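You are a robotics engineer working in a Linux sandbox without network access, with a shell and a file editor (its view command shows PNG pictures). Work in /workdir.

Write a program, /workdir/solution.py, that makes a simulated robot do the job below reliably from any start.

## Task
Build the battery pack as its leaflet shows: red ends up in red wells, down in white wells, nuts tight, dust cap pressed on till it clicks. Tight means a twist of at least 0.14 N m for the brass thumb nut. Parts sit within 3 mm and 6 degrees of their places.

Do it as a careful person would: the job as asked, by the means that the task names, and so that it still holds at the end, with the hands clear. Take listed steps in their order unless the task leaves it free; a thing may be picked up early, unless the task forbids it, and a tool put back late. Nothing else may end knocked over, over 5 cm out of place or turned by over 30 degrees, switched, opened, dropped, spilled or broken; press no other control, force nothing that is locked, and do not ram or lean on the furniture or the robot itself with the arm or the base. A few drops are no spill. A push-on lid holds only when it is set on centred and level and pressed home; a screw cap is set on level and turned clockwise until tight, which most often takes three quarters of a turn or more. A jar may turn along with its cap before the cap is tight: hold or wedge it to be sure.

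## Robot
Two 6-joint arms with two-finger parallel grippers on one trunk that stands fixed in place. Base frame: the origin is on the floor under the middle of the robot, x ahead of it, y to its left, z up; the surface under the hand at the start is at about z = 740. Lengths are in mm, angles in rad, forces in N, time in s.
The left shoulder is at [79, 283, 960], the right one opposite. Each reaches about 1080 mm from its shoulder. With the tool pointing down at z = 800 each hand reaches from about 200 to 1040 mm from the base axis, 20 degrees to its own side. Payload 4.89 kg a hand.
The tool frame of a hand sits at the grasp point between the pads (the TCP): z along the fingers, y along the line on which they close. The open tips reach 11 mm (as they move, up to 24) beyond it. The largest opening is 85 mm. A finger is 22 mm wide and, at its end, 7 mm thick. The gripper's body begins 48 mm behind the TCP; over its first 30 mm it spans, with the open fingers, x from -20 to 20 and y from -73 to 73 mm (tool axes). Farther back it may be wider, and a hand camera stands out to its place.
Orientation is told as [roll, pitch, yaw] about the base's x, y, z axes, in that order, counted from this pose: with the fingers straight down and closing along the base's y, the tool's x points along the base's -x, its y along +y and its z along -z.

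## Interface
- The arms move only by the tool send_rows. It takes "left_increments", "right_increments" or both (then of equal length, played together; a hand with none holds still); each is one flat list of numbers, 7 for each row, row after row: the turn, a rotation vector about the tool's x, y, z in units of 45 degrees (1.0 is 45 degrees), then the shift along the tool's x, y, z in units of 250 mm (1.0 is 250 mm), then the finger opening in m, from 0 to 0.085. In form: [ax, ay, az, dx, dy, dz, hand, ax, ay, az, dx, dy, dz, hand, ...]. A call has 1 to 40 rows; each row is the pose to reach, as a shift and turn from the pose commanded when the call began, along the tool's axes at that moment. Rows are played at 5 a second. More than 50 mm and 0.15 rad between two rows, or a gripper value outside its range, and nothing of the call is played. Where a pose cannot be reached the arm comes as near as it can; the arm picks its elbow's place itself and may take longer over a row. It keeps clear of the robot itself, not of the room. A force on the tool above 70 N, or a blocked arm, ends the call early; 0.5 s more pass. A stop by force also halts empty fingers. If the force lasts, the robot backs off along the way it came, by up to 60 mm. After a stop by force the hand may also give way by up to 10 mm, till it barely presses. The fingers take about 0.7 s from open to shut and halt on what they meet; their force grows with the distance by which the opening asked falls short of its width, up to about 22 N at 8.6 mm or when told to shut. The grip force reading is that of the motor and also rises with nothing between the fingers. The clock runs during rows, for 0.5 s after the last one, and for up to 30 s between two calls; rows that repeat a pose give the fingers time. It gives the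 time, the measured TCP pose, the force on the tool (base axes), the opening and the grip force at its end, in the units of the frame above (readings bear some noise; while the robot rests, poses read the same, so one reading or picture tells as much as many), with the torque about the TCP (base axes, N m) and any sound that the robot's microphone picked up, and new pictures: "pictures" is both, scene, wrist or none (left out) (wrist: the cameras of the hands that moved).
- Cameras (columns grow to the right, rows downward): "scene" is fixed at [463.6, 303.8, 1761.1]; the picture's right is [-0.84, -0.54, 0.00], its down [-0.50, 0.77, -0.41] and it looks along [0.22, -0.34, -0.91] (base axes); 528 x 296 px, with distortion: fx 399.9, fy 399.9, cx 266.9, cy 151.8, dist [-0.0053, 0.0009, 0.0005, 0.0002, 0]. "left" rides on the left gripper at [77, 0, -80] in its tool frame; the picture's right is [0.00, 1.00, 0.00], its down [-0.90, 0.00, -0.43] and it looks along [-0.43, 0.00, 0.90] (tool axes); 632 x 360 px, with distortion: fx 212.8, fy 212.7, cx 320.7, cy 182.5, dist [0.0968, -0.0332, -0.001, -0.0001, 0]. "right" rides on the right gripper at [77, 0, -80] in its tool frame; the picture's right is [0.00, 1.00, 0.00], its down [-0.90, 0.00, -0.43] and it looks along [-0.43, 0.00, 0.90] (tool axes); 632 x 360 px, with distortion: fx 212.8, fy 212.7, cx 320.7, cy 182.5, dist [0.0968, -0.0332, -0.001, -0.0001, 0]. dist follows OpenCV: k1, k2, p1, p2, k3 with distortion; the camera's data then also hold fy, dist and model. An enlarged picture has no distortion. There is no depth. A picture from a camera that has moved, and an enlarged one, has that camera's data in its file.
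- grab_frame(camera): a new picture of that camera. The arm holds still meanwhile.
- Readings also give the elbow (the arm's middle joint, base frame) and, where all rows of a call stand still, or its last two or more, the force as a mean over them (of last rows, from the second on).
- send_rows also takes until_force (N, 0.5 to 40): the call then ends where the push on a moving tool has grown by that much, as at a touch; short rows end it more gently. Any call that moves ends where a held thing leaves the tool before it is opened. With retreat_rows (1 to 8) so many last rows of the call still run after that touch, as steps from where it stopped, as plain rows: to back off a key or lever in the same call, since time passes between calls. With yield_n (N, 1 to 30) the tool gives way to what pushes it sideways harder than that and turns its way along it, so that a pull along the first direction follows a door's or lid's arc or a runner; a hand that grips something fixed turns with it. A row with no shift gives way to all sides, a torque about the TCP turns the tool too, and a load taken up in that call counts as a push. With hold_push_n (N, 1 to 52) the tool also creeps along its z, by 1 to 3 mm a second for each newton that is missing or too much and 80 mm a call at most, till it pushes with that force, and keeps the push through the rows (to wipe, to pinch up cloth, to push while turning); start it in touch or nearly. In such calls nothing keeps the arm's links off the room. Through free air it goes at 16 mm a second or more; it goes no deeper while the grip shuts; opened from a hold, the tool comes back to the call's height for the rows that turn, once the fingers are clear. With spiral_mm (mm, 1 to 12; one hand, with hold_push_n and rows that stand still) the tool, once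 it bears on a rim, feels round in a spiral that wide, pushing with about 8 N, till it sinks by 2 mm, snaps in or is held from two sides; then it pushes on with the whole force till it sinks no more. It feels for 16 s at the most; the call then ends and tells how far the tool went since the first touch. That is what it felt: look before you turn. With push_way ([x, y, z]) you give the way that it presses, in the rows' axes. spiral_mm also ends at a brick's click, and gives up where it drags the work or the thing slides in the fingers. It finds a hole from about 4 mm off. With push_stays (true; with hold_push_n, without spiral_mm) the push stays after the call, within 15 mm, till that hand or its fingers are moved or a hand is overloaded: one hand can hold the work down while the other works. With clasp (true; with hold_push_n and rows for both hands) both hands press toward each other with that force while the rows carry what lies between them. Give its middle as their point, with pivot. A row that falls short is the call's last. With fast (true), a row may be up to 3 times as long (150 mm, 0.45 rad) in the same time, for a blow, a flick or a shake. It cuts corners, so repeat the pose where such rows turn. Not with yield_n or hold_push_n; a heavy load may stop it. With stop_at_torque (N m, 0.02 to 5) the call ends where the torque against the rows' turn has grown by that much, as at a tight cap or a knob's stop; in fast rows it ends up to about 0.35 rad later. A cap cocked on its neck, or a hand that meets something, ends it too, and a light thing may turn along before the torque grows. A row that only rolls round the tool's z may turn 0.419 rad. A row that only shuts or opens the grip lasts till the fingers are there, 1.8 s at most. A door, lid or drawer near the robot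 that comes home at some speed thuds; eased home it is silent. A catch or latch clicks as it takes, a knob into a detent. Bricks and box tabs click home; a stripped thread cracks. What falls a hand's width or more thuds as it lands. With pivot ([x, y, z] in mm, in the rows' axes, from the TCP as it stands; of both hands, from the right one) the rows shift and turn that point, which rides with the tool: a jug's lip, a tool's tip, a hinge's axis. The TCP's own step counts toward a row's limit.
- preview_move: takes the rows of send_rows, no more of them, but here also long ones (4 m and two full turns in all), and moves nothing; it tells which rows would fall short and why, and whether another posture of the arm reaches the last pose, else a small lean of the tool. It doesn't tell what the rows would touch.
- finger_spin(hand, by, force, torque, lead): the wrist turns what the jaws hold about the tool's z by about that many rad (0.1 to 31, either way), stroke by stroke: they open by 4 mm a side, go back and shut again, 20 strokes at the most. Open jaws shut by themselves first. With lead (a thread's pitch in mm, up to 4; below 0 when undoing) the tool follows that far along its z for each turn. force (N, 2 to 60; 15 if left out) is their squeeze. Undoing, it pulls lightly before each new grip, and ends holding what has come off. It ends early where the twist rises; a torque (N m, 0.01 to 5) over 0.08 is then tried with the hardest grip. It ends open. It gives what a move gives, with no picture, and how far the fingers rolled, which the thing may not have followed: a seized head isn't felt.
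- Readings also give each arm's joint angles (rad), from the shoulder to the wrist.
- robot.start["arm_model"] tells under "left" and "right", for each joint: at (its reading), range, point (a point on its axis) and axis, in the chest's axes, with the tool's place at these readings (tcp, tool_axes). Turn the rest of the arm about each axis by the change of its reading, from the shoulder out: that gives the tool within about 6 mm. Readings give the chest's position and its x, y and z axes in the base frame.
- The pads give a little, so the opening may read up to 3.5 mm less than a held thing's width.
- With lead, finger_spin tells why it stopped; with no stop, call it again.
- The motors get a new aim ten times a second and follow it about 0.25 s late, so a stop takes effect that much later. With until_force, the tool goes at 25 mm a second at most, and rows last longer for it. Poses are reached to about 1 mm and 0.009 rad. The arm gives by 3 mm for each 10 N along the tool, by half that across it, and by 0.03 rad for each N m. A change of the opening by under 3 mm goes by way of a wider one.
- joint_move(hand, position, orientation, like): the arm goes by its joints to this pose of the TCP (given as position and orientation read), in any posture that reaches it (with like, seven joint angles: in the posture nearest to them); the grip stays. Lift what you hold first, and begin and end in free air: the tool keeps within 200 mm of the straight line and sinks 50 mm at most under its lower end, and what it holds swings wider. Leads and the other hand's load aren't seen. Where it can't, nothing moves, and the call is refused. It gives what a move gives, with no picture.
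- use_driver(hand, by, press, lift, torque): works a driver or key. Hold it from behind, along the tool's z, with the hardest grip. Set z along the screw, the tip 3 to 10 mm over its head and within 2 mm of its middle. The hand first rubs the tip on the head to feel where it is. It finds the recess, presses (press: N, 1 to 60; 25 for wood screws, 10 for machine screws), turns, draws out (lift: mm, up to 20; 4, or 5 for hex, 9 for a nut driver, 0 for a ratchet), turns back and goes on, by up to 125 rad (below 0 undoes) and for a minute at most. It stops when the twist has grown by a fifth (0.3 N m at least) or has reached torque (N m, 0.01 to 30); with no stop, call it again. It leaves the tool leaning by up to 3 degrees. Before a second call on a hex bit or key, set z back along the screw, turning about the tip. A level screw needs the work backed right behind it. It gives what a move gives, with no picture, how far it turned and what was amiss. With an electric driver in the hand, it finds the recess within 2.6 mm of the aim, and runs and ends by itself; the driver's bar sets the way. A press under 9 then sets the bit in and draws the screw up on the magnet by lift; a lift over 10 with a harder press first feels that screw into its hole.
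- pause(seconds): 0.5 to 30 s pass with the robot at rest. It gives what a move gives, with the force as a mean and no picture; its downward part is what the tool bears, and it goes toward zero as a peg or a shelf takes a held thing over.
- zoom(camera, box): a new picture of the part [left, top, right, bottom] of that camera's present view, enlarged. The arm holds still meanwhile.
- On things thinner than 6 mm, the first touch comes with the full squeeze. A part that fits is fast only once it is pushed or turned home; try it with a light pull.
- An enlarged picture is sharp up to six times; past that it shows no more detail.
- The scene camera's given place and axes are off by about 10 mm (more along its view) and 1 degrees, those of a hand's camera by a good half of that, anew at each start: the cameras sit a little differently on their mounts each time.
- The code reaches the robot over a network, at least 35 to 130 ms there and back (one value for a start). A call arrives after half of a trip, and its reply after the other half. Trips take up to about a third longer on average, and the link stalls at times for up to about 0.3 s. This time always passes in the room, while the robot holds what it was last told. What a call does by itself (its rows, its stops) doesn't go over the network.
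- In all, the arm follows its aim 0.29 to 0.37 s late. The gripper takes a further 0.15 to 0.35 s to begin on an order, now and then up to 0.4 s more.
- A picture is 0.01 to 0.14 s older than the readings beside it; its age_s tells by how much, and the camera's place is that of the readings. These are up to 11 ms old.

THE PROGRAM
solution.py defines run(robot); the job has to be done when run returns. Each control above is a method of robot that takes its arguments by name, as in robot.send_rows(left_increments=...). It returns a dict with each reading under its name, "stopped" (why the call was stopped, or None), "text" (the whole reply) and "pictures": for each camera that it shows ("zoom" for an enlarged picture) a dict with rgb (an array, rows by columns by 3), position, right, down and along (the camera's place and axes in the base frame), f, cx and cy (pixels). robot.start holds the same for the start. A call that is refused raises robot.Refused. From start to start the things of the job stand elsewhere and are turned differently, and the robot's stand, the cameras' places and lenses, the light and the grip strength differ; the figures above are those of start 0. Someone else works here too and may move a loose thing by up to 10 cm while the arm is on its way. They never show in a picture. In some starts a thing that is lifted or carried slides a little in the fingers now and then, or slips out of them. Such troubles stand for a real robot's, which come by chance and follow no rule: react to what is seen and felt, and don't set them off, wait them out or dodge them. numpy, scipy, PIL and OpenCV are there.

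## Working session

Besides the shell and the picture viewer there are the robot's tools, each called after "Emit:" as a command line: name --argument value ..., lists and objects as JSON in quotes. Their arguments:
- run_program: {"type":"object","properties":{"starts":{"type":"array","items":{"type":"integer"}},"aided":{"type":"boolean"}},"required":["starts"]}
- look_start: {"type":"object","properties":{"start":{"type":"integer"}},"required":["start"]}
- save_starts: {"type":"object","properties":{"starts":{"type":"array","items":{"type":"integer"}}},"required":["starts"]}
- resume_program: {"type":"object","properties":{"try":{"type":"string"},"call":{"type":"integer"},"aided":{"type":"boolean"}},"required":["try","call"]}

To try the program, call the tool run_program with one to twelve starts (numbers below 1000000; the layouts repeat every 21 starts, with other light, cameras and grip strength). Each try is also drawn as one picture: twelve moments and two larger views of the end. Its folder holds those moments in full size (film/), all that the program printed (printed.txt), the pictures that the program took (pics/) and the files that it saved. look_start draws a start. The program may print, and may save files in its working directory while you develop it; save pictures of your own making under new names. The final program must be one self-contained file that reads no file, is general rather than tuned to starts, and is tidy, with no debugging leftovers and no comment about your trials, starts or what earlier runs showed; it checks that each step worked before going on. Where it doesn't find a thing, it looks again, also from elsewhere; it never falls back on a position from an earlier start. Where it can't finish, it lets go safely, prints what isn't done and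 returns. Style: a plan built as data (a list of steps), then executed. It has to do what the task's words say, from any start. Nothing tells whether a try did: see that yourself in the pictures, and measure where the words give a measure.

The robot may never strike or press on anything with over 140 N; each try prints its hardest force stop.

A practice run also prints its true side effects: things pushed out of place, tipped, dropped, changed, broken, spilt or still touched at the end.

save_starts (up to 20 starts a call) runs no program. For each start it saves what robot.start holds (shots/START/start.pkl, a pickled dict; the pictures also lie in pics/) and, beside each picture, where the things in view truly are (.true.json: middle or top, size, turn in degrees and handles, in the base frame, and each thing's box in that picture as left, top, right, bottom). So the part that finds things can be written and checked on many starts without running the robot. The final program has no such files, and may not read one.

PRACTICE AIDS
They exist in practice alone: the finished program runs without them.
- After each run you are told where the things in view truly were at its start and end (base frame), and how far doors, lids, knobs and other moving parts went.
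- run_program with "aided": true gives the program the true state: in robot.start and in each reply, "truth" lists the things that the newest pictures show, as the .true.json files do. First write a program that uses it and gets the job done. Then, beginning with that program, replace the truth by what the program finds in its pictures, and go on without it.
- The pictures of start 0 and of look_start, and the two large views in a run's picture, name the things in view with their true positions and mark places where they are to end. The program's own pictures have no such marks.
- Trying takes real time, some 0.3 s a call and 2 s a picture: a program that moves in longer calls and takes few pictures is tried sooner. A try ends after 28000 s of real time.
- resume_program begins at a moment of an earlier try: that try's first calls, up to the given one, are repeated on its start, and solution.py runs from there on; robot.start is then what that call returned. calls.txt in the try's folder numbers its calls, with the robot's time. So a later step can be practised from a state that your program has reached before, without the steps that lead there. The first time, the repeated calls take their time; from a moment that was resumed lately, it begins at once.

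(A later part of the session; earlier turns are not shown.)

Emit:
run_program --starts '[0,3,6,7,8,9]' --aided true

```text
start 0: the program ran to its end; ended at 2584 s after 1123 calls; force stops 0; side effects: none; picture: runs/016_start0/film.png
truly, at the start (base frame, mm): pack case middle [592.0, -43.0, 793.0], turned -91.0 degrees; purple cell middle [705.0, 77.0, 775.0], turned 111.0 degrees; purple cell middle [647.0, 202.0, 780.0], turned -40.0 degrees; purple cell middle [921.0, 244.0, 775.0], turned -111.0 degrees; purple cell middle [699.0, 254.0, 780.0], turned 60.0 degrees; purple cell middle [804.0, -11.0, 775.0], turned 31.0 degrees; purple cell middle [699.0, -34.0, 775.0], turned 39.0 degrees; green monitor board middle [857.0, 269.0, 777.0], turned -85.0 degrees; white sleeve middle [761.0, 32.0, 756.0], turned 12.0 degrees; white sleeve middle [800.0, 97.0, 756.0], turned -84.0 degrees; orange cell grid middle [718.0, -152.0, 744.0], turned -103.0 degrees; blue contact board middle [744.0, -332.0, 744.0], turned 40.0 degrees; grey pack lid middle [590.0, -225.0, 748.0], turned 33.0 degrees; brass thumb nut middle [854.0, -117.0, 746.0], turned 68.0 degrees; brass thumb nut middle [615.0, -323.0, 746.0], turned 56.0 degrees; red dust cap middle [681.0, 34.0, 747.0], turned 137.0 degrees
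truly, at the end (base frame, mm): pack case middle [592.0, -43.0, 793.0], turned -91.0 degrees; purple cell middle [575.0, -18.0, 780.0], turned 29.0 degrees; purple cell middle [610.0, -68.0, 780.0], turned -117.0 degrees; purple cell middle [610.0, -43.0, 780.0], turned 146.0 degrees; purple cell middle [574.0, -42.0, 780.0], turned -36.0 degrees; purple cell middle [574.0, -67.0, 780.0], turned 100.0 degrees; purple cell middle [611.0, -18.0, 780.0], turned -134.0 degrees; green monitor board middle [592.0, -43.0, 777.0], turned 89.0 degrees; white sleeve middle [594.0, 5.0, 776.0], turned -61.0 degrees; white sleeve middle [592.0, -91.0, 776.0], turned -34.0 degrees; orange cell grid middle [635.0, -84.0, 771.0], turned -115.0 degrees; blue contact board middle [744.0, -332.0, 744.0], turned 40.0 degrees; grey pack lid middle [590.0, -225.0, 748.0], turned 33.0 degrees; brass thumb nut middle [854.0, -117.0, 746.0], turned 68.0 degrees; brass thumb nut middle [615.0, -323.0, 746.0], turned 56.0 degrees; red dust cap middle [681.0, 34.0, 747.0], turned 137.0 degrees
cell 3: the cell slipped out of the fingers
cell 3: the cell slipped out of the fingers
monitor board: the monitor board slipped out of the fingers
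sleeve 1: the sleeve slipped out of the fingers
sleeve 2: the sleeve slipped out of the fingers
cell grid: the cell grid slipped out of the fingers
cell grid: the cell grid is nowhere to be seen
cell grid: the cell grid is nowhere to be seen
cell grid: the cell grid is nowhere to be seen
Not done: cell grid, contact board, lid, thumb nut 1, thumb nut 2, snug nut 2, tighten nut 1, tighten nut 2, retighten nut 1, dust cap

start 3: the program ran to its end; ended at 752 s after 363 calls; force stops 0; side effects: none; picture: runs/016_start3/film.png
truly, at the start (base frame, mm): pack case middle [655.0, 44.0, 793.0], turned -87.0 degrees; purple cell middle [636.0, -62.0, 775.0], turned 105.0 degrees; purple cell middle [596.0, 239.0, 780.0], turned -39.0 degrees; purple cell middle [482.0, 293.0, 775.0], turned -97.0 degrees; purple cell middle [647.0, 292.0, 780.0], turned 61.0 degrees; purple cell middle [565.0, 21.0, 775.0], turned 90.0 degrees; purple cell middle [763.0, 59.0, 775.0], turned -66.0 degrees; green monitor board middle [720.0, 316.0, 777.0], turned -92.0 degrees; white sleeve middle [769.0, 234.0, 756.0], turned 38.0 degrees; white sleeve middle [423.0, 221.0, 756.0], turned -110.0 degrees; orange cell grid middle [537.0, -92.0, 744.0], turned -93.0 degrees; blue contact board middle [737.0, -90.0, 744.0], turned -171.0 degrees; grey pack lid middle [909.0, -261.0, 748.0], turned 95.0 degrees; brass thumb nut middle [786.0, -288.0, 746.0], turned -161.0 degrees; brass thumb nut middle [591.0, -242.0, 746.0], turned 88.0 degrees; red dust cap middle [579.0, -320.0, 747.0], turned 132.0 degrees
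truly, at the end (base frame, mm): pack case middle [654.0, 45.0, 793.0], turned -87.0 degrees; purple cell middle [673.0, 46.0, 780.0], turned 103.0 degrees; purple cell middle [671.0, 71.0, 780.0], turned -119.0 degrees; purple cell middle [673.0, 21.0, 780.0], turned 151.0 degrees; purple cell middle [636.0, 44.0, 780.0], turned -34.0 degrees; purple cell middle [635.0, 69.0, 780.0], turned 148.0 degrees; purple cell middle [638.0, 19.0, 780.0], turned -144.0 degrees; green monitor board middle [714.0, 147.0, 743.0], turned 175.0 degrees; white sleeve middle [769.0, 234.0, 756.0], turned 38.0 degrees; white sleeve middle [423.0, 221.0, 756.0], turned -110.0 degrees; orange cell grid middle [537.0, -92.0, 744.0], turned -93.0 degrees; blue contact board middle [737.0, -90.0, 744.0], turned -171.0 degrees; grey pack lid middle [909.0, -261.0, 748.0], turned 95.0 degrees; brass thumb nut middle [786.0, -288.0, 746.0], turned -161.0 degrees; brass thumb nut middle [591.0, -242.0, 746.0], turned 88.0 degrees; red dust cap middle [579.0, -320.0, 747.0], turned 132.0 degrees
cell 3: the cell slipped out of the fingers
monitor board: the monitor board slipped out of the fingers
monitor board: the fingers met something beside the monitor board
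monitor board: the fingers met something beside the monitor board
monitor board: the fingers met something beside the monitor board
Not done: monitor board, sleeve 1, sleeve 2, cell grid, contact board, lid, thumb nut 1, thumb nut 2, snug nut 2, tighten nut 1, tighten nut 2, retighten nut 1, dust cap

start 6: the program ran to its end; ended at 1465 s after 676 calls; force stops 0; side effects: none; picture: runs/016_start6/film.png
truly, at the start (base frame, mm): pack case middle [705.0, 33.0, 793.0], turned 143.0 degrees; purple cell middle [829.0, -27.0, 775.0], turned -102.0 degrees; purple cell middle [692.0, 200.0, 780.0], turned -40.0 degrees; purple cell middle [472.0, 149.0, 775.0], turned 35.0 degrees; purple cell middle [744.0, 252.0, 780.0], turned 60.0 degrees; purple cell middle [604.0, 117.0, 775.0], turned 122.0 degrees; purple cell middle [762.0, 307.0, 775.0], turned 20.0 degrees; green monitor board middle [895.0, 266.0, 777.0], turned -70.0 degrees; white sleeve middle [567.0, 254.0, 756.0], turned -119.0 degrees; white sleeve middle [845.0, -153.0, 756.0], turned -93.0 degrees; orange cell grid middle [710.0, -151.0, 744.0], turned 111.0 degrees; blue contact board middle [659.0, -367.0, 744.0], turned -83.0 degrees; grey pack lid middle [811.0, -367.0, 748.0], turned -153.0 degrees; brass thumb nut middle [779.0, -275.0, 746.0], turned -53.0 degrees; brass thumb nut middle [592.0, -257.0, 746.0], turned -177.0 degrees; red dust cap middle [589.0, -66.0, 747.0], turned -5.0 degrees
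truly, at the end (base frame, mm): pack case middle [705.0, 33.0, 793.0], turned 143.0 degrees; purple cell middle [736.0, 33.0, 780.0], turned -162.0 degrees; purple cell middle [674.0, 34.0, 780.0], turned -66.0 degrees; purple cell middle [696.0, 63.0, 780.0], turned 21.0 degrees; purple cell middle [714.0, 4.0, 780.0], turned 8.0 degrees; purple cell middle [695.0, 19.0, 780.0], turned 101.0 degrees; purple cell middle [716.0, 48.0, 780.0], turned -93.0 degrees; green monitor board middle [705.0, 34.0, 777.0], turned 143.0 degrees; white sleeve middle [688.0, 40.0, 825.0], turned -170.0 degrees; white sleeve middle [845.0, -153.0, 756.0], turned -93.0 degrees; orange cell grid middle [710.0, -151.0, 744.0], turned 111.0 degrees; blue contact board middle [659.0, -367.0, 744.0], turned -83.0 degrees; grey pack lid middle [811.0, -367.0, 748.0], turned -153.0 degrees; brass thumb nut middle [779.0, -275.0, 746.0], turned -53.0 degrees; brass thumb nut middle [592.0, -257.0, 746.0], turned -177.0 degrees; red dust cap middle [589.0, -66.0, 747.0], turned -5.0 degrees
cell 4: the cell slipped out of the fingers
monitor board: the monitor board slipped out of the fingers
sleeve 1: the sleeve slipped out of the fingers
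sleeve 1: the sleeve is nowhere to be seen
sleeve 1: no hand reaches the sleeve
sleeve 1: no hand reaches the sleeve
Not done: sleeve 1, sleeve 2, cell grid, contact board, lid, thumb nut 1, thumb nut 2, snug nut 2, tighten nut 1, tighten nut 2, retighten nut 1, dust cap

start 7: the program ran to its end; ended at 2703 s after 908 calls; force stops 0; side effects: none; picture: runs/016_start7/film.png
truly, at the start (base frame, mm): pack case middle [467.0, 54.0, 793.0], turned -65.0 degrees; purple cell middle [687.0, 264.0, 775.0], turned -65.0 degrees; purple cell middle [637.0, 101.0, 780.0], turned -39.0 degrees; purple cell middle [763.0, 51.0, 775.0], turned -15.0 degrees; purple cell middle [688.0, 154.0, 780.0], turned 61.0 degrees; purple cell middle [533.0, -53.0, 775.0], turned 21.0 degrees; purple cell middle [778.0, -104.0, 775.0], turned -40.0 degrees; green monitor board middle [832.0, 208.0, 777.0], turned -69.0 degrees; white sleeve middle [775.0, -50.0, 756.0], turned 114.0 degrees; white sleeve middle [942.0, 217.0, 756.0], turned -147.0 degrees; orange cell grid middle [567.0, -311.0, 744.0], turned 76.0 degrees; blue contact board middle [769.0, -396.0, 744.0], turned -5.0 degrees; grey pack lid middle [746.0, -213.0, 748.0], turned 132.0 degrees; brass thumb nut middle [699.0, -73.0, 746.0], turned 29.0 degrees; brass thumb nut middle [610.0, -141.0, 746.0], turned 118.0 degrees; red dust cap middle [842.0, -60.0, 747.0], turned 168.0 degrees
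truly, at the end (base frame, mm): pack case middle [468.0, 53.0, 793.0], turned -66.0 degrees; purple cell middle [462.0, 23.0, 780.0], turned -131.0 degrees; purple cell middle [475.0, 83.0, 780.0], turned -3.0 degrees; purple cell middle [485.0, 60.0, 780.0], turned -66.0 degrees; purple cell middle [452.0, 46.0, 780.0], turned 13.0 degrees; purple cell middle [495.0, 38.0, 780.0], turned -86.0 degrees; purple cell middle [442.0, 68.0, 780.0], turned 57.0 degrees; green monitor board middle [469.0, 53.0, 777.0], turned -66.0 degrees; white sleeve middle [449.0, 96.0, 776.0], turned -168.0 degrees; white sleeve middle [488.0, 9.0, 776.0], turned -102.0 degrees; orange cell grid middle [469.0, 53.0, 796.0], turned -66.0 degrees; blue contact board middle [469.0, 53.0, 819.0], turned 114.0 degrees; grey pack lid middle [469.0, 53.0, 831.0], turned -66.0 degrees; brass thumb nut middle [449.0, 97.0, 837.0], turned -97.0 degrees; brass thumb nut middle [488.0, 9.0, 837.0], turned 134.0 degrees; red dust cap middle [842.0, -60.0, 747.0], turned 168.0 degrees
cell 1: the cell slipped out of the fingers
sleeve 1: the sleeve slipped out of the fingers
sleeve 2: the sleeve slipped out of the fingers
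cell grid: the cell grid slipped out of the fingers
contact board: the contact board slipped out of the fingers
thumb nut 1: the thumb nut slipped out of the fingers
thumb nut 2: the thumb nut slipped out of the fingers
snug nut 2: the nut is not tight
snug nut 2: the nut is not tight
snug nut 2: the nut is not tight
snug nut 2: the nut is not tight
Not done: snug nut 2, tighten nut 1, tighten nut 2, retighten nut 1, dust cap

start 8: the program ran to its end; ended at 3260 s after 1499 calls; force stops 0; side effects: none; picture: runs/016_start8/film.png
truly, at the start (base frame, mm): pack case middle [696.0, 107.0, 793.0], turned 16.0 degrees; purple cell middle [817.0, 113.0, 775.0], turned -167.0 degrees; purple cell middle [751.0, 317.0, 780.0], turned -55.0 degrees; purple cell middle [1041.0, 423.0, 775.0], turned 123.0 degrees; purple cell middle [815.0, 354.0, 780.0], turned 45.0 degrees; purple cell middle [926.0, 56.0, 775.0], turned -146.0 degrees; purple cell middle [819.0, 164.0, 775.0], turned -101.0 degrees; green monitor board middle [901.0, 392.0, 777.0], turned -87.0 degrees; white sleeve middle [825.0, 57.0, 756.0], turned -164.0 degrees; white sleeve middle [904.0, 134.0, 756.0], turned 180.0 degrees; orange cell grid middle [791.0, -92.0, 744.0], turned 128.0 degrees; blue contact board middle [961.0, -46.0, 744.0], turned 73.0 degrees; grey pack lid middle [925.0, -297.0, 748.0], turned -145.0 degrees; brass thumb nut middle [832.0, 0.0, 746.0], turned 3.0 degrees; brass thumb nut middle [879.0, 59.0, 746.0], turned 157.0 degrees; red dust cap middle [885.0, -85.0, 747.0], turned 9.0 degrees
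truly, at the end (base frame, mm): pack case middle [696.0, 107.0, 793.0], turned 16.0 degrees; purple cell middle [692.0, 124.0, 780.0], turned -86.0 degrees; purple cell middle [716.0, 131.0, 780.0], turned -41.0 degrees; purple cell middle [677.0, 83.0, 780.0], turned 105.0 degrees; purple cell middle [668.0, 118.0, 780.0], turned 14.0 degrees; purple cell middle [725.0, 96.0, 780.0], turned -111.0 degrees; purple cell middle [701.0, 90.0, 780.0], turned 96.0 degrees; green monitor board middle [696.0, 107.0, 777.0], turned -164.0 degrees; white sleeve middle [654.0, 103.0, 776.0], turned -131.0 degrees; white sleeve middle [743.0, 120.0, 776.0], turned -123.0 degrees; orange cell grid middle [791.0, -92.0, 744.0], turned 128.0 degrees; blue contact board middle [961.0, -46.0, 744.0], turned 73.0 degrees; grey pack lid middle [925.0, -297.0, 748.0], turned -145.0 degrees; brass thumb nut middle [832.0, 0.0, 746.0], turned 3.0 degrees; brass thumb nut middle [879.0, 59.0, 746.0], turned 157.0 degrees; red dust cap middle [885.0, -85.0, 747.0], turned 9.0 degrees
cell 6: the cell slipped out of the fingers
monitor board: the monitor board slipped out of the fingers
monitor board: the monitor board is nowhere to be seen
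monitor board: the monitor board is nowhere to be seen
sleeve 1: the sleeve slipped out of the fingers
sleeve 2: the sleeve slipped out of the fingers
sleeve 2: the sleeve is nowhere to be seen
sleeve 2: the sleeve is nowhere to be seen
sleeve 2: the sleeve is nowhere to be seen
Not done: sleeve 2, cell grid, contact board, lid, thumb nut 1, thumb nut 2, snug nut 2, tighten nut 1, tighten nut 2, retighten nut 1, dust cap

start 9: the program ran to its end; ended at 606 s after 325 calls; force stops 0; side effects: none; picture: runs/016_start9/film.png
truly, at the start (base frame, mm): pack case middle [531.0, -43.0, 793.0], turned -112.0 degrees; purple cell middle [703.0, 273.0, 775.0], turned -7.0 degrees; purple cell middle [583.0, 144.0, 780.0], turned -19.0 degrees; purple cell middle [751.0, -76.0, 775.0], turned 19.0 degrees; purple cell middle [613.0, 211.0, 780.0], turned 81.0 degrees; purple cell middle [637.0, -79.0, 775.0], turned -28.0 degrees; purple cell middle [616.0, -130.0, 775.0], turned -105.0 degrees; green monitor board middle [731.0, 169.0, 777.0], turned -97.0 degrees; white sleeve middle [832.0, 249.0, 756.0], turned 135.0 degrees; white sleeve middle [740.0, 235.0, 756.0], turned 33.0 degrees; orange cell grid middle [666.0, -427.0, 744.0], turned -88.0 degrees; blue contact board middle [481.0, -189.0, 744.0], turned 154.0 degrees; grey pack lid middle [685.0, -208.0, 748.0], turned -95.0 degrees; brass thumb nut middle [720.0, -299.0, 746.0], turned -11.0 degrees; brass thumb nut middle [593.0, -303.0, 746.0], turned -179.0 degrees; red dust cap middle [661.0, -324.0, 747.0], turned -22.0 degrees
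truly, at the end (base frame, mm): pack case middle [531.0, -43.0, 793.0], turned -112.0 degrees; purple cell middle [538.0, -73.0, 780.0], turned 88.0 degrees; purple cell middle [515.0, -36.0, 780.0], turned -119.0 degrees; purple cell middle [524.0, -13.0, 780.0], turned 74.0 degrees; purple cell middle [557.0, -27.0, 780.0], turned -11.0 degrees; purple cell middle [547.0, -50.0, 780.0], turned 25.0 degrees; purple cell middle [505.0, -59.0, 780.0], turned -57.0 degrees; green monitor board middle [706.0, 51.0, 743.0], turned 33.0 degrees; white sleeve middle [832.0, 249.0, 756.0], turned 135.0 degrees; white sleeve middle [740.0, 235.0, 756.0], turned 33.0 degrees; orange cell grid middle [666.0, -427.0, 744.0], turned -88.0 degrees; blue contact board middle [481.0, -189.0, 744.0], turned 154.0 degrees; grey pack lid middle [685.0, -208.0, 748.0], turned -95.0 degrees; brass thumb nut middle [720.0, -299.0, 746.0], turned -11.0 degrees; brass thumb nut middle [593.0, -303.0, 746.0], turned -179.0 degrees; red dust cap middle [661.0, -324.0, 747.0], turned -22.0 degrees
monitor board: the monitor board slipped out of the fingers
monitor board: the fingers met something beside the monitor board
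monitor board: the fingers met something beside the monitor board
monitor board: the fingers met something beside the monitor board
Not done: monitor board, sleeve 1, sleeve 2, cell grid, contact board, lid, thumb nut 1, thumb nut 2, snug nut 2, tighten nut 1, tighten nut 2, retighten nut 1, dust cap
```

```bash
cd /workdir; f(){ sed -E 's/ c[0-9]+ / /; s/ +/ /g' | cut -c1-190; }; echo "--- 3"; awk '/INJECT monitor/{p=1} p' runs/016_start3/log.txt | f | head -16; echo "--- 9"; awk '/INJECT monitor/{p=1} p' runs/016_start9/log.txt | f | head -16; echo "--- 6";  awk '/INJECT sleeve/{p=1} p' runs/016_start6/log.txt | f | sed -E 's/ at \[.*//' | head -30;  echo "--- 7";  awk '/INJECT thumb/{p=1} p' runs/016_start7/log.txt | f | head -50
```

```text
--- 3
 624.4 INJECT monitor board [671.2 115.36] 8.963867747949479
 624.4 PRINT monitor board: the monitor board slipped out of the fingers
 673.1 #43 v74 seek [725.2 160.36 745. ] fill 0.70 tilt 1.53 sup 0.73/802 at [711.79 115.25 741.87] d [-13.41 -45.11 -3.13] [ 4.77 123.12 127.95]
 673.1 truth [(714, 147, 743, 175, 90)]
 673.1 found [713.95 147.15 743.09] 88.0 True
 673.1 grasp left monitor board at [711.79 115.25] cost 127.5 yaw -1.64 lean -1.0 w 52 tilt 0.53 rise 3.7
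 694.0 #44 v76 near 0.61 [-0.47 0.95] sup 0.64/200 at [710.82 117.09 741.87] d [ 1.09 -0.08 1.77] [-0.01 -1.41 -0.05]
 700.7 PRINT monitor board: the fingers met something beside the monitor board
 700.7 grasp left monitor board at [711.29 116.14] cost 135.0 yaw 1.50 lean 0.8 w 52 tilt 0.73 rise 5.2
 715.6 #45 v78 near 0.84 [0.16 0.08] sup 0.88/201 at [711.27 116.84 741.87] d [ 0.08 -0.03 0.7 ] [-0. -0.03 -0. ]
 722.0 PRINT monitor board: the fingers met something beside the monitor board
 722.0 grasp left monitor board at [711.11 116.76] cost 135.2 yaw -1.65 lean -0.8 w 52 tilt 0.73 rise 5.2
 737.0 #46 v80 near 0.55 [-0.8 0.17] sup 0.60/198 at [710.65 118.35 741.87] d [ 0.58 -0.07 1.56] [-0.01 -1.48 -0.06]
 743.5 PRINT monitor board: the fingers met something beside the monitor board
 743.5 truth [('case', 654, 45, 793, -87, 0), ('oard', 714, 147, 743, 175, 90)]
 752.2 PRINT Not done: monitor board, sleeve 1, sleeve 2, cell grid, contact board, lid, thumb nut 1, thumb nut 2, snug nut 2, tighten nut 1, tighten nut 2, retighten nut 1, dust cap
--- 9
 489.9 INJECT monitor board [657.17 91.35] 12.769853234342802
 489.9 PRINT monitor board: the monitor board slipped out of the fingers
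 539.1 #40 v64 seek [717.17 46.35 745. ] fill 0.60 tilt 1.51 sup 0.58/733 at [689.04 78.83 741.54] d [-28.13 32.48 -3.46] [82.9 27.94 22.36]
 539.1 truth [(706, 51, 743, 33, 90)]
 539.1 found [706.25 51.92 743.35] 87.0 True
 539.1 grasp right monitor board at [689.04 78.83] cost 136.0 yaw 2.14 lean -1.0 w 52 tilt 0.52 rise 5.5
 563.3 #41 v66 near 0.46 [ 0.18 -0.62] sup 0.44/198 at [688.99 76.74 741.54] d [-1.15 -0.19 1.73] [-0.13 1.64 0.09]
 569.5 PRINT monitor board: the fingers met something beside the monitor board
 569.5 grasp right monitor board at [688.81 77.36] cost 154.2 yaw 2.15 lean -1.0 w 52 tilt 0.52 rise 5.5
 577.1 #42 v68 near 0.46 [ 0.34 -0.16] sup 0.38/199 at [689.34 77.04 741.54] d [ 0.27 -0.01 0.56] [ 0.01 -0.1 -0.01]
 583.2 PRINT monitor board: the fingers met something beside the monitor board
 583.2 grasp right monitor board at [689. 77.2] cost 169.6 yaw 2.15 lean -1.0 w 52 tilt 0.52 rise 5.5
 590.8 #43 v70 near 0.49 [-0.21 -0.29] sup 0.49/198 at [688.94 76.77 741.54] d [-0.28 -0.04 0.32] [-0.09 1.14 0.06]
 596.8 PRINT monitor board: the fingers met something beside the monitor board
 596.8 truth [('case', 531, -43, 793, -112, 0), ('oard', 706, 51, 743, 33, 90)]
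 606.0 PRINT Not done: monitor board, sleeve 1, sleeve 2, cell grid, contact board, lid, thumb nut 1, thumb nut 2, snug nut 2, tighten nut 1, tighten nut 2, retighten nut 1, dust cap
--- 6
 888.8 INJECT sleeve [692.79 42.48] 2.8848564145959745
 888.8 PRINT sleeve 1: the sleeve slipped out of the fingers
 937.0 #56 v108 seek [686.79 36.48 841. ] fill 0.31 tilt 0.52 sup 0.35/772
 967.8 #57 v112 seek [689.79 132.48 753. ] fill 0.28 tilt 1.58 sup 0.09/751
1053.1 #58 v126 seek [890. 296. 756.] fill 1.00 tilt 1.57 sup 0.51/690
1089.5 #59 v130 seek [910. -48. 761.] fill 0.64 tilt 1.27 sup 0.34/644
1126.0 #60 v134 seek [866. 290. 756.] fill 0.99 tilt 1.57 sup 0.42/800
1153.9 #61 v138 seek [931. 312. 745.] fill 1.01 tilt 1.56 sup 0.49/724
1184.1 #62 v142 seek [886. 242. 756.] fill 0.26 tilt 1.55 sup 0.27/800
1215.6 #63 v146 seek [781. 312. 745.] fill 1.02 tilt 1.57 sup 0.47/724
1243.4 #64 v150 seek [926. 114. 756.] fill 0.58 tilt 1.59 sup 0.38/749
1274.5 #65 v154 seek [850. 372. 745.] fill 0.77 tilt 1.45 sup 0.32/800
1274.5 truth [(688, 40, 825, -170, 9), (845, -153, 756, -93, 0)]
1274.5 PRINT sleeve 1: the sleeve is nowhere to be seen
1331.4 #66 v162 seek [680.79 132.48 761. ] fill 0.27 tilt 1.57 sup 0.34/724
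1360.9 #67 v166 seek [686.79 36.48 841. ] fill 0.32 tilt 0.56 sup 0.33/797
1452.3 #68 v180 seek [892. 296. 756.] fill 1.01 tilt 1.58 sup 0.53/695
1452.3 truth [(688, 40, 825, -170, 9), (845, -153, 756, -93, 0)]
1452.3 found [934.36 314.09 740.86] 90.0 True
1452.3 PRINT sleeve 1: no hand reaches the sleeve
1452.3 PRINT sleeve 1: no hand reaches the sleeve
1465.4 PRINT Not done: sleeve 1, sleeve 2, cell grid, contact board, lid, thumb nut 1, thumb nut 2, snug nut 2, tighten nut 1, tighten nut 2, retighten nut 1, dust cap
1465.4 real 1385 cpu 160
--- 7
1438.8 INJECT thumb nut [502.48 17.02] 19.02264746286473
1438.8 PRINT thumb nut 1: the thumb nut slipped out of the fingers
1500.5 #97 v160 seek [520.48 -15.98 745. ] fill 1.00 tilt 0.04 sup 0.67/661 at [521.62 -18.2 737.82] d [ 1.14 -2.23 -7.18] [ 3.84 -0.13 -173.52]
1500.5 truth [(699, -73, 746, 29, 0), (521, -19, 746, -75, 180)]
1500.5 found [521.62 -18.2 746. ] 0.0 False
1500.5 grasp right thumb nut at [696. -72.] cost 0.1 yaw 0.26 lean 0 w 22 tilt 0.00 rise 0.0
1513.5 #98 v161 part 0.90 sup 0.87/134 at [698.78 -72.56 740. ] d [ 2.78 -0.56 -0. ] [-0. 0. -0.07]
1517.5 #99 v162 near 0.74 [0.07 0.02] sup 0.99/134 at [699.21 -72.35 740. ] d [0.42 0.21 0. ] [ 0. 0. -3.24]
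1522.3 gap 21.9 [-0.06 0. 27.5 ] [ 0.06 0.88 27.6 ]
1532.0 #100 v163 grip sup 0.78/130 at [447.62 97.46 861.23] d [-0.05 0.29 -0. ] [ 0. 0. -0.]
1532.0 #101 v164 case sup 0.89/172 at [467.8 53.59 740. ] d [-0.21 -0.38 -0. ] [-0. 0. -0.05]
1539.0 peck [0. 0.] from [ 0.84 0.13 17.8 ] to [ 0.51 -0.6 4.9 ] True [ 0.4 -0.2 0. ] [-0.01 0. 0.06]
1609.2 spin 31 0.06 18.326 None [447.4 97.7 862. ]
1672.8 spin 15.446121026090267 0.06 15.446 None [447.8 97.2 861.6]
1677.8 #102 v165 case sup 0.89/182 at [467.75 53.8 740. ] d [ 0.22 -0.04 -0. ] [-0. -0. -0.02]
1677.8 #103 v166 seated sup 0.84/113 at [448.02 97.47 831.71] d [-0.07 -0.14 0.71] [-0.15 0.08 -0.02]
1677.8 truth [('case', 468, 54, 793, -66, 0), (' lid', 467, 54, 831, -65, 0), (' nut', 448, 98, 837, -96, 0)]
1677.8 == thumb nut 2
1677.8 grasp right thumb nut at [521.62 -18.2 ] cost 5.9 yaw 1.95 lean 0 w 22 tilt 0.00 rise 0.0
1690.3 #104 v167 part 0.92 sup 0.61/134 at [521.15 -18.93 740. ] d [ 0.55 0.67 -0. ] [ 0. -0. 173.38]
1693.6 #105 v168 near 0.50 [ 0.13 -0.43] sup 0.51/134 at [521.17 -19.55 740. ] d [ 0.05 0.62 -0. ] [ 0. 0. -3.25]
1698.6 gap 21.8 [-0.02 0. 27.4 ] [-0.17 -0.41 27.5 ]
1712.5 INJECT thumb nut [494.27 26.71] 3.5241607439715934
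1712.5 PRINT thumb nut 2: the thumb nut slipped out of the fingers
1724.0 #106 v169 case sup 0.76/87 at [467.27 54.86 740. ] d [ 1.16 0. -0. ] [-0. 0. -0.08]
1724.0 #107 v170 case sup 0.84/69 at [467.23 54.81 740. ] d [-0.03 0.05 0. ] [-0. 0. 0.08]
1746.7 #108 v171 seated sup 0.24/406 at [487.11 11.09 828.1 ] d [-0.03 0.01 -2.9 ] [-0.06 -0.15 0.02]
1795.0 #109 v182 seek [497.27 26.71 841. ] fill 1.01 tilt 0.07 sup 0.69/547 at [496.94 26.29 829.2 ] d [ -0.33 -0.42 -11.8 ] [ 2.15 -4.75 141.5 ]
1795.0 truth [(448, 98, 837, -96, 0), (497, 25, 837, -163, 180)]
1795.0 found [496.98 25.87 835.18] 4.0 True
1795.0 grasp right thumb nut at [496.94 26.29] cost 30.5 yaw 0.64 lean -0.3 w 22 tilt 0.27 rise 0.0
1818.7 #110 v184 near 0.49 [ 0. -0.21] sup 0.69/137 at [497.89 25.5 829.2 ] d [-1.24 0.02 0.06] [ 0.19 -0.2 4.03]
1823.4 gap 22.2 [-1.44 0. 30.04] [-1.46 0.04 30.13]
1837.0 aside [608. -50.] -1.235198987666763
1840.5 grasp left thumb nut at [608. -50.] cost 0.0 yaw -0.52 lean 0 w 22 tilt 0.00 rise 0.0
1854.5 #111 v185 part 0.93 sup 0.79/134 at [605.81 -49.1 740. ] d [-1.45 1.87 -0. ] [ 0. -0. -30.02]
1858.6 #112 v186 near 0.59 [-0.17 0.15] sup 0.72/134 at [605.37 -48.85 740. ] d [-0.26 0.44 -0. ] [-0. 0. 0.68]
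1863.6 gap 22.1 [ 0.42 0. 28.7 ] [ 0.45 -0.18 28.8 ]
1871.5 #113 v187 grip sup 0.37/130 at [487.41 11.45 861.63] d [ 0.16 -0.14 0. ] [0. 0. 0.]
1871.5 #114 v188 case sup 0.93/134 at [467.61 55.01 740. ] d [ 0.03 -0.42 -0. ] [-0. 0. -0.29]
1879.0 peck [0. 0.] from [ 0.08 0.31 18.6 ] to [0.34 0.64 3.8 ] False [-1.1 -0.8 0.1] [-0.01 0.02 -0.02]
1948.1 spin 31 0.06 15.184 None [487.2 9.7 864.4]
2016.0 spin 18.58812102609027 0.06 15.708 None [487. 9.6 864.6]
2041.9 STOP the grip shut on nothing
2041.9 spin 2.8801210260902703 0.06 2.112 the grip shut on nothing [486.1 8.8 870.7]
2047.1 #115 v189 case sup 0.87/130 at [467.31 53.93 740. ] d [-0.86 0.71 0. ] [0. 0. 0.17]
2047.1 #116 v190 seated sup 0.67/107 at [487. 10.24 828.5 ] d [ 0.07 0.06 -2.5 ] [ 0.17 -0.21 0. ]
2047.1 truth [('case', 467, 53, 793, -65, 0), (' lid', 467, 53, 831, -65, 0), (' nut', 447, 97, 837, -96, 0), (' nut', 487, 10, 837, 118, 180)]
2047.1 == snug nut 2
2054.0 #117 v191 case sup 0.84/126 at [467.32 54.34 740. ] d [ 0.37 -0.18 -0. ] [-0. -0. -0.01]
```

```bash
cd /workdir; grep -H "DROP" runs/*/log.txt | sed -E 's/runs\///; s/\/log.txt//; s/ +/ /g' | cut -c1-170; python3 - <<'E'
import cv2,numpy as np
ims=[cv2.imread(f'/workdir/runs/016_start7/o{n:03d}.jpg') for n in (98,99,104,105,110,116)]
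s=np.vstack([np.hstack(ims[:3]),np.hstack(ims[3:])])
cv2.imwrite('/workdir/v/nut180.png',cv2.resize(s,None,fx=0.75,fy=0.75,interpolation=cv2.INTER_AREA))
E
```

```text
009_start0: 290.7 c160 DROP cell [652.08 -37.03 860.09] 0.0 stopped in row 13 (right hand): the held thing left the tool; the commanded pose is now the measured one
011_start1: 816.5 c485 DROP cell grid [781.81 -15.34 871.6 ] 16.0 stopped in row 12 (left hand): the held thing left the tool; the commanded pose is now the measured one
011_start1:1026.7 c621 DROP cell grid [536.23 122.69 872.1 ] 0.3 stopped in row 13 (left hand): the held thing left the tool; the commanded pose is now the measured one
013_start0: 704.6 c359 DROP contact board [ 656.08 -165.24 868.6 ] 5.7 stopped in row 13 (right hand): the held thing left the tool; the commanded pose is now the measure
013_start1: 576.7 c312 DROP monitor board [807.01 -28.23 856.79] 0.0 stopped in row 3 (left hand): the held thing left the tool; the commanded pose is now the measured on
013_start4: 376.1 c209 DROP cell [705.64 112.32 860.2 ] 0.0 None
013_start8: 848.8 c466 DROP contact board [994.32 -25.42 753.06] 0.0 stopped in row 5 (left hand): the held thing left the tool; the commanded pose is now the measured on
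015_start0: 273.6 c115 DROP cell [616.25 72.26 871.43] 0.2 stopped in row 8 (left hand): the held thing left the tool; the commanded pose is now the measured one
015_start0: 766.2 c339 DROP cell [470.11 -27.08 760.3 ] 0.0 None
015_start0: 936.8 c425 DROP cell [545.5 96.49 760.1 ] 0.0 stopped in row 5 (left hand): the held thing left the tool; the commanded pose is now the measured one
015_start0:1357.8 c612 DROP sleeve [800.43 96.73 860.8 ] 0.0 None
015_start0:2273.0 c1121 DROP cell grid [498.93 118.08 871.7 ] 29.1 stopped in row 20 (left hand): the held thing left the tool; the commanded pose is now the measured one
016_start0: 394.9 c189 DROP cell [803.03 -11.36 760.21] 0.1 None
```

View /workdir/v/nut180.png

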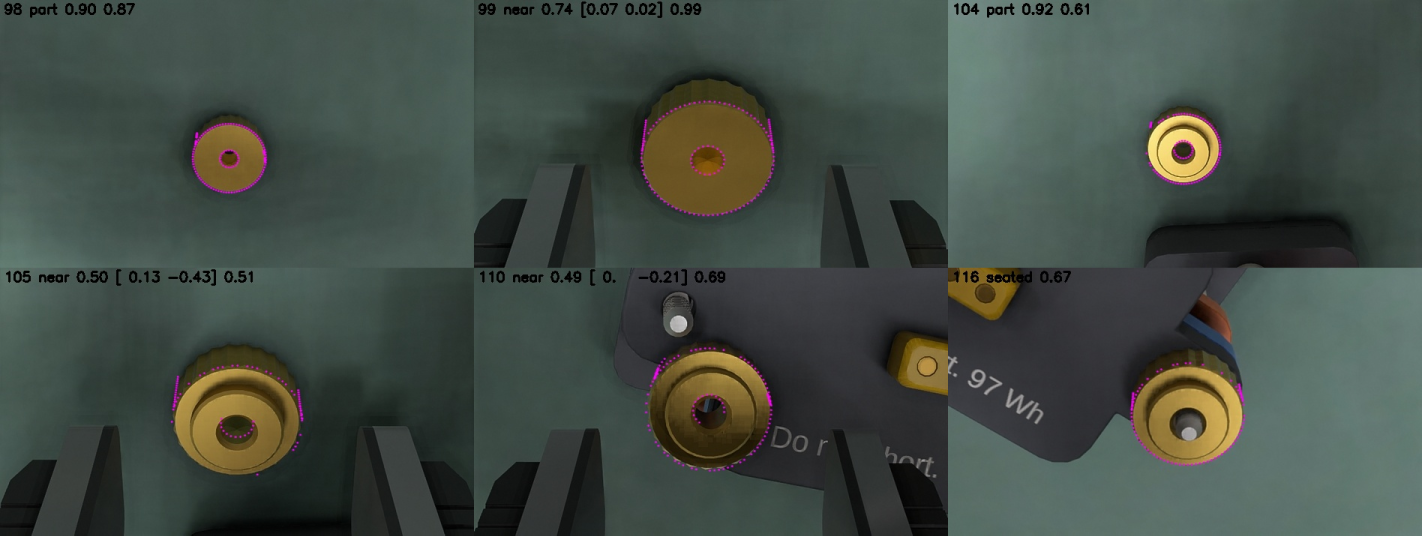

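```bash
cd /workdir; f(){ sed -E 's/ c[0-9]+ / /; s/ +/ /g; s/ d \[.*//' | cut -c1-150; }; echo "--- 0"; awk '/INJECT cell grid/{p=1} p' runs/016_start0/log.txt | f | head -8; echo "--- 8"; awk '/INJECT monitor/{p=1} p' runs/016_start8/log.txt | f | grep -v "seek.*sup 0.[0-2]" | head -30; grep -n "6[89][0-9]\.\|70[01]\." runs/016_start3/calls.txt | tail -8 | cut -c1-250; ls runs/016_start3 | head -5; ls runs/016_start3/film
```

```text
--- 0
1391.2 INJECT cell grid [645.7 -94.82] 10.575535228952171
1391.2 PRINT cell grid: the cell grid slipped out of the fingers
1441.8 #84 v160 seek [636.7 -88.82 745. ] fill 0.74 tilt 0.97 sup 0.38/2107 at [628.91 -80.45 766.31]
1529.2 #85 v174 seek [642. -86. 744.] fill 0.77 tilt 0.97 sup 0.37/2107 at [628.82 -80.73 765.91]
1561.5 #86 v178 seek [638. -72. 777.] fill 0.76 tilt 0.97 sup 0.41/2102 at [628.26 -81.56 767.87]
1594.0 #87 v182 seek [ 604. -148. 744.] fill 0.51 tilt 2.04 sup 0.42/828 at [632.38 -96.84 772.59]
1629.0 #88 v186 seek [722. 426. 745.] fill 0.55 tilt 0.05 sup 0.11/2158 at [716.93 454.85 739.32]
1667.9 #89 v190 seek [664. -20. 744.] fill 0.58 tilt 1.09 sup 0.36/1925 at [630.93 -79.41 772.19]
--- 8
 645.3 INJECT monitor board [690.53 123.21] 12.73597633777387
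 645.3 PRINT monitor board: the monitor board slipped out of the fingers
 649.0 #47 v71 case sup 0.83/444 at [696.35 106.96 740. ]
 652.9 #48 v72 case sup 0.64/406 at [696.53 106.71 740. ]
 677.4 #49 v73 seated sup 0.23/288 at [696.46 107.37 730.97]
 728.0 #50 v84 seek [702.53 129.21 857. ] fill 0.04 tilt 0.09 sup 0.38/700 at [702.46 126.93 813.03]
 760.2 #51 v88 seek [678.53 78.21 793. ] fill -0.01 tilt 1.39 sup 0.42/116 at [672.03 92.56 764.38]
 882.3 #53 v106 seek [699. 127. 857.] fill 0.05 tilt 0.04 sup 0.40/712 at [701.9 126.86 814.4 ]
 981.8 truth [(693, 127, 847, -165, 0)]
 981.8 PRINT monitor board: the monitor board is nowhere to be seen
 994.4 #57 v119 case sup 0.84/445 at [696.43 106.92 740. ]
 998.4 #58 v120 case sup 0.66/400 at [696.6 106.77 740. ]
1022.8 #59 v121 seated sup 0.20/382 at [696.55 107.27 746.08]
1073.3 #60 v132 seek [705.53 132.21 857. ] fill 0.04 tilt 0.13 sup 0.41/687 at [699.01 125.75 812.15]
1233.1 #63 v154 seek [699. 127. 857.] fill 0.04 tilt 0.11 sup 0.41/680 at [705.91 126.62 799. ]
1333.0 truth [(693, 127, 847, -165, 0)]
1333.0 PRINT monitor board: the monitor board is nowhere to be seen
1346.7 #67 v167 case sup 0.79/446 at [696.48 107.02 740. ]
1350.5 #68 v168 case sup 0.65/406 at [696.49 106.81 740. ]
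1375.2 #69 v169 seated sup 0.35/275 at [696.39 107.79 728.87]
1424.7 #70 v180 seek [705.53 132.21 857. ] fill 0.05 tilt 0.13 sup 0.37/648 at [700.01 125.95 811.1 ]
1578.8 #73 v202 seek [702. 127. 857.] fill 0.04 tilt 0.10 sup 0.53/721 at [699.34 127.63 814.48]
1578.8 truth [(693, 127, 847, -165, 0)]
1578.8 found [696.03 127.37 846.31] 6.0 True
1578.8 grasp left monitor board at [699.34 127.63] cost 22.6 yaw 0.25 lean 0 w 7 tilt 0.10 rise 0.0
1597.3 #74 v204 near 0.39 [-1.84 -0.37] sup 0.36/177 at [694.37 126.33 814.48]
1602.0 gap 7.1 [ 1.16 0. 82.94] [ 1.15 0.14 82.84]
1617.0 aside [576. -2.] 1.5621289435155177
1620.5 grasp left monitor board at [576. -2.] cost 0.0 yaw -0.52 lean 0 w 7 tilt 0.00 rise 0.0
1624.8 #75 v205 part 0.68 sup 0.81/161 at [574.86 -0.07 740. ]
331:331 690.9 s zoom
332:332 692.5 s send_rows
333:333 694.0 s send_rows
334:334 694.2 s zoom
335:335 695.7 s send_rows
336:336 698.0 s send_rows
337:337 699.1 s send_rows
338:338 700.7 s send_rows
calls.txt
film
film.png
log.txt
o001.jpg
00_0s.png
01_24s.png
02_61s.png
03_94s.png
04_132s.png
05_168s.png
06_236s.png
07_299s.png
08_388s.png
09_483s.png
10_666s.png
11_752s.png
```

```bash
cd /workdir; cat dev/lib.py
```

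```text
import glob,pickle,json,time,sys
for f in sorted(glob.glob('/workdir/src/[a-z]_*.py')): exec(compile(open(f).read(),f,'exec'))
from PIL import Image
def overlay(view,shape,frame,others=(),feet=False,im=None,col=(255,0,255)):
    im=view.rgb.copy() if im is None else im
    for u,v in expected_edges(view,shape,frame,others,feet)[1]:
        cv2.circle(im,(int(round(u*16)),int(round(v*16))),12,col,-1,cv2.LINE_AA,4)
    return im
def sheet(ims,out,cols=3,scale=1):
    ims=[cv2.resize(i,(int(632*scale),int(357*scale)),interpolation=cv2.INTER_AREA) for i in ims]
    while len(ims)%cols: ims.append(0*ims[0])
    Image.fromarray(np.vstack([np.hstack(ims[i:i+cols]) for i in range(0,len(ims),cols)])).save(out)
def truth(s):
    T={}
    for c in ['scene','left','right']:
        for t in json.load(open(f'/workdir/shots/{s}/pics/000_{c}.true.json'))['things']: T[(t['name'],tuple(t['centre']))]=t
    return list(T.values())
def note(*a): pass
class Run:
    def __init__(s,name):
        s.dir=glob.glob(f'/workdir/runs/{name}')[0]
        s.L=pickle.load(open(s.dir+'/views.pkl','rb'))
        s.cams={n:Camera(dict(f=212.8,cx=320.7,cy=182.5,rgb=np.zeros((360,632,3)))) for n in('left','right')}
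        s.files=sorted(glob.glob(s.dir+'/pics/*_zoom.png'),key=lambda f:int(f.split('/')[-1].split('_')[0]))
        for e in s.L:
            c=s.cams[e['side']];c.error=e['error'];c.mat=e['mat'];c.learn_place(inverse(e['tool'])@camera_pose(e['pic']))
        s.c={}
    def __getitem__(s,i):
        if i not in s.c:
            e=s.L[i];pic=dict(e['pic'],rgb=np.array(Image.open(s.files[i]).convert('RGB')))
            v=View(pic,s.cams[e['side']],e['tool'],round(e['gap']));v.e=e;s.c[i]=v
        return s.c[i]
def cm(v):
    im=np.zeros_like(v.rgb)
    for n,c in dict(pale=(180,170,150),floor=(90,110,150),mat=(90,140,100),dark=(50,50,50),white=(255,255,255),red=(255,0,0),orange=(255,128,0),yellow=(255,255,0),green=(0,200,0),blue=(0,0,255),purple=(160,0,255)).items(): im[v.colours[n]>0]=c
    return im
def rz_map(pairs,rs,zs,near=False):
    """edge strength of circles (r,z) about the z axis of frames"""
    a=np.linspace(0,2*np.pi,90,endpoint=False);out=0
    for v,f in pairs:
        g=np.sqrt((cv2.Sobel(v.smooth,cv2.CV_32F,1,0)**2+cv2.Sobel(v.smooth,cv2.CV_32F,0,1)**2).sum(2))
        eye=(inverse(f)@v.frame)[:3,3];aa=np.arctan2(eye[1],eye[0])+(a-np.pi)/2.2 if near else a
        P=np.stack(np.broadcast_arrays(rs[None,:,None]*np.cos(aa),rs[None,:,None]*np.sin(aa),zs[:,None,None]),-1)
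        px=v.project(P.reshape(-1,len(a),3),f).astype(np.float32)
        out=out+np.sqrt(cv2.remap(g,px,None,cv2.INTER_LINEAR)).mean(1).reshape(len(zs),len(rs))
    return out/len(pairs)
def peaks(M,rs,zs,n=6):
    from scipy import ndimage
    I=np.argwhere(M==ndimage.maximum_filter(M,5));I=sorted(I,key=lambda i:-M[tuple(i)])[:n]
    return [(round(float(rs[j]),2),round(float(zs[i]),2),round(float(M[i,j]),2)) for i,j in I]

NAMES={'case':CASE,'purple':CELL_RED_UP,'monitor':BOARD,'sleeve':SLEEVE,'grid':GRID,'contact':CONTACTS,'lid':LID,'nut':NUT,'cap':CAP}
def true_things(T):
    out=[]
    for t in T:
        sh=[s for k,s in NAMES.items() if k in t['name']][0]
        if sh is CELL_RED_UP and t['tilt']>170: sh=CELL_RED_DOWN
        h=107 if sh is CASE else 70 if sh in CELLS else sh.height
        out.append((sh,pose((*t['centre'][:2],t['centre'][2]-h/2),(0,0,np.radians(t['yaw']))),t))
    return out
```

```bash
cd /workdir; python3 - <<'E'
import cv2,numpy as np
L=[('0',84),('0',86),('8',50),('8',73),('6',56),('3',43),('3',44),('9',41),('9',40)]
ims=[cv2.imread(f'/workdir/runs/016_start{s}/o{n:03d}.jpg') for s,n in L]
s=np.vstack([np.hstack(ims[i:i+3]) for i in (0,3,6)])
cv2.imwrite('/workdir/v/fails.png',cv2.resize(s,None,fx=0.85,fy=0.85,interpolation=cv2.INTER_AREA))
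E
```

```text
(no output)
```

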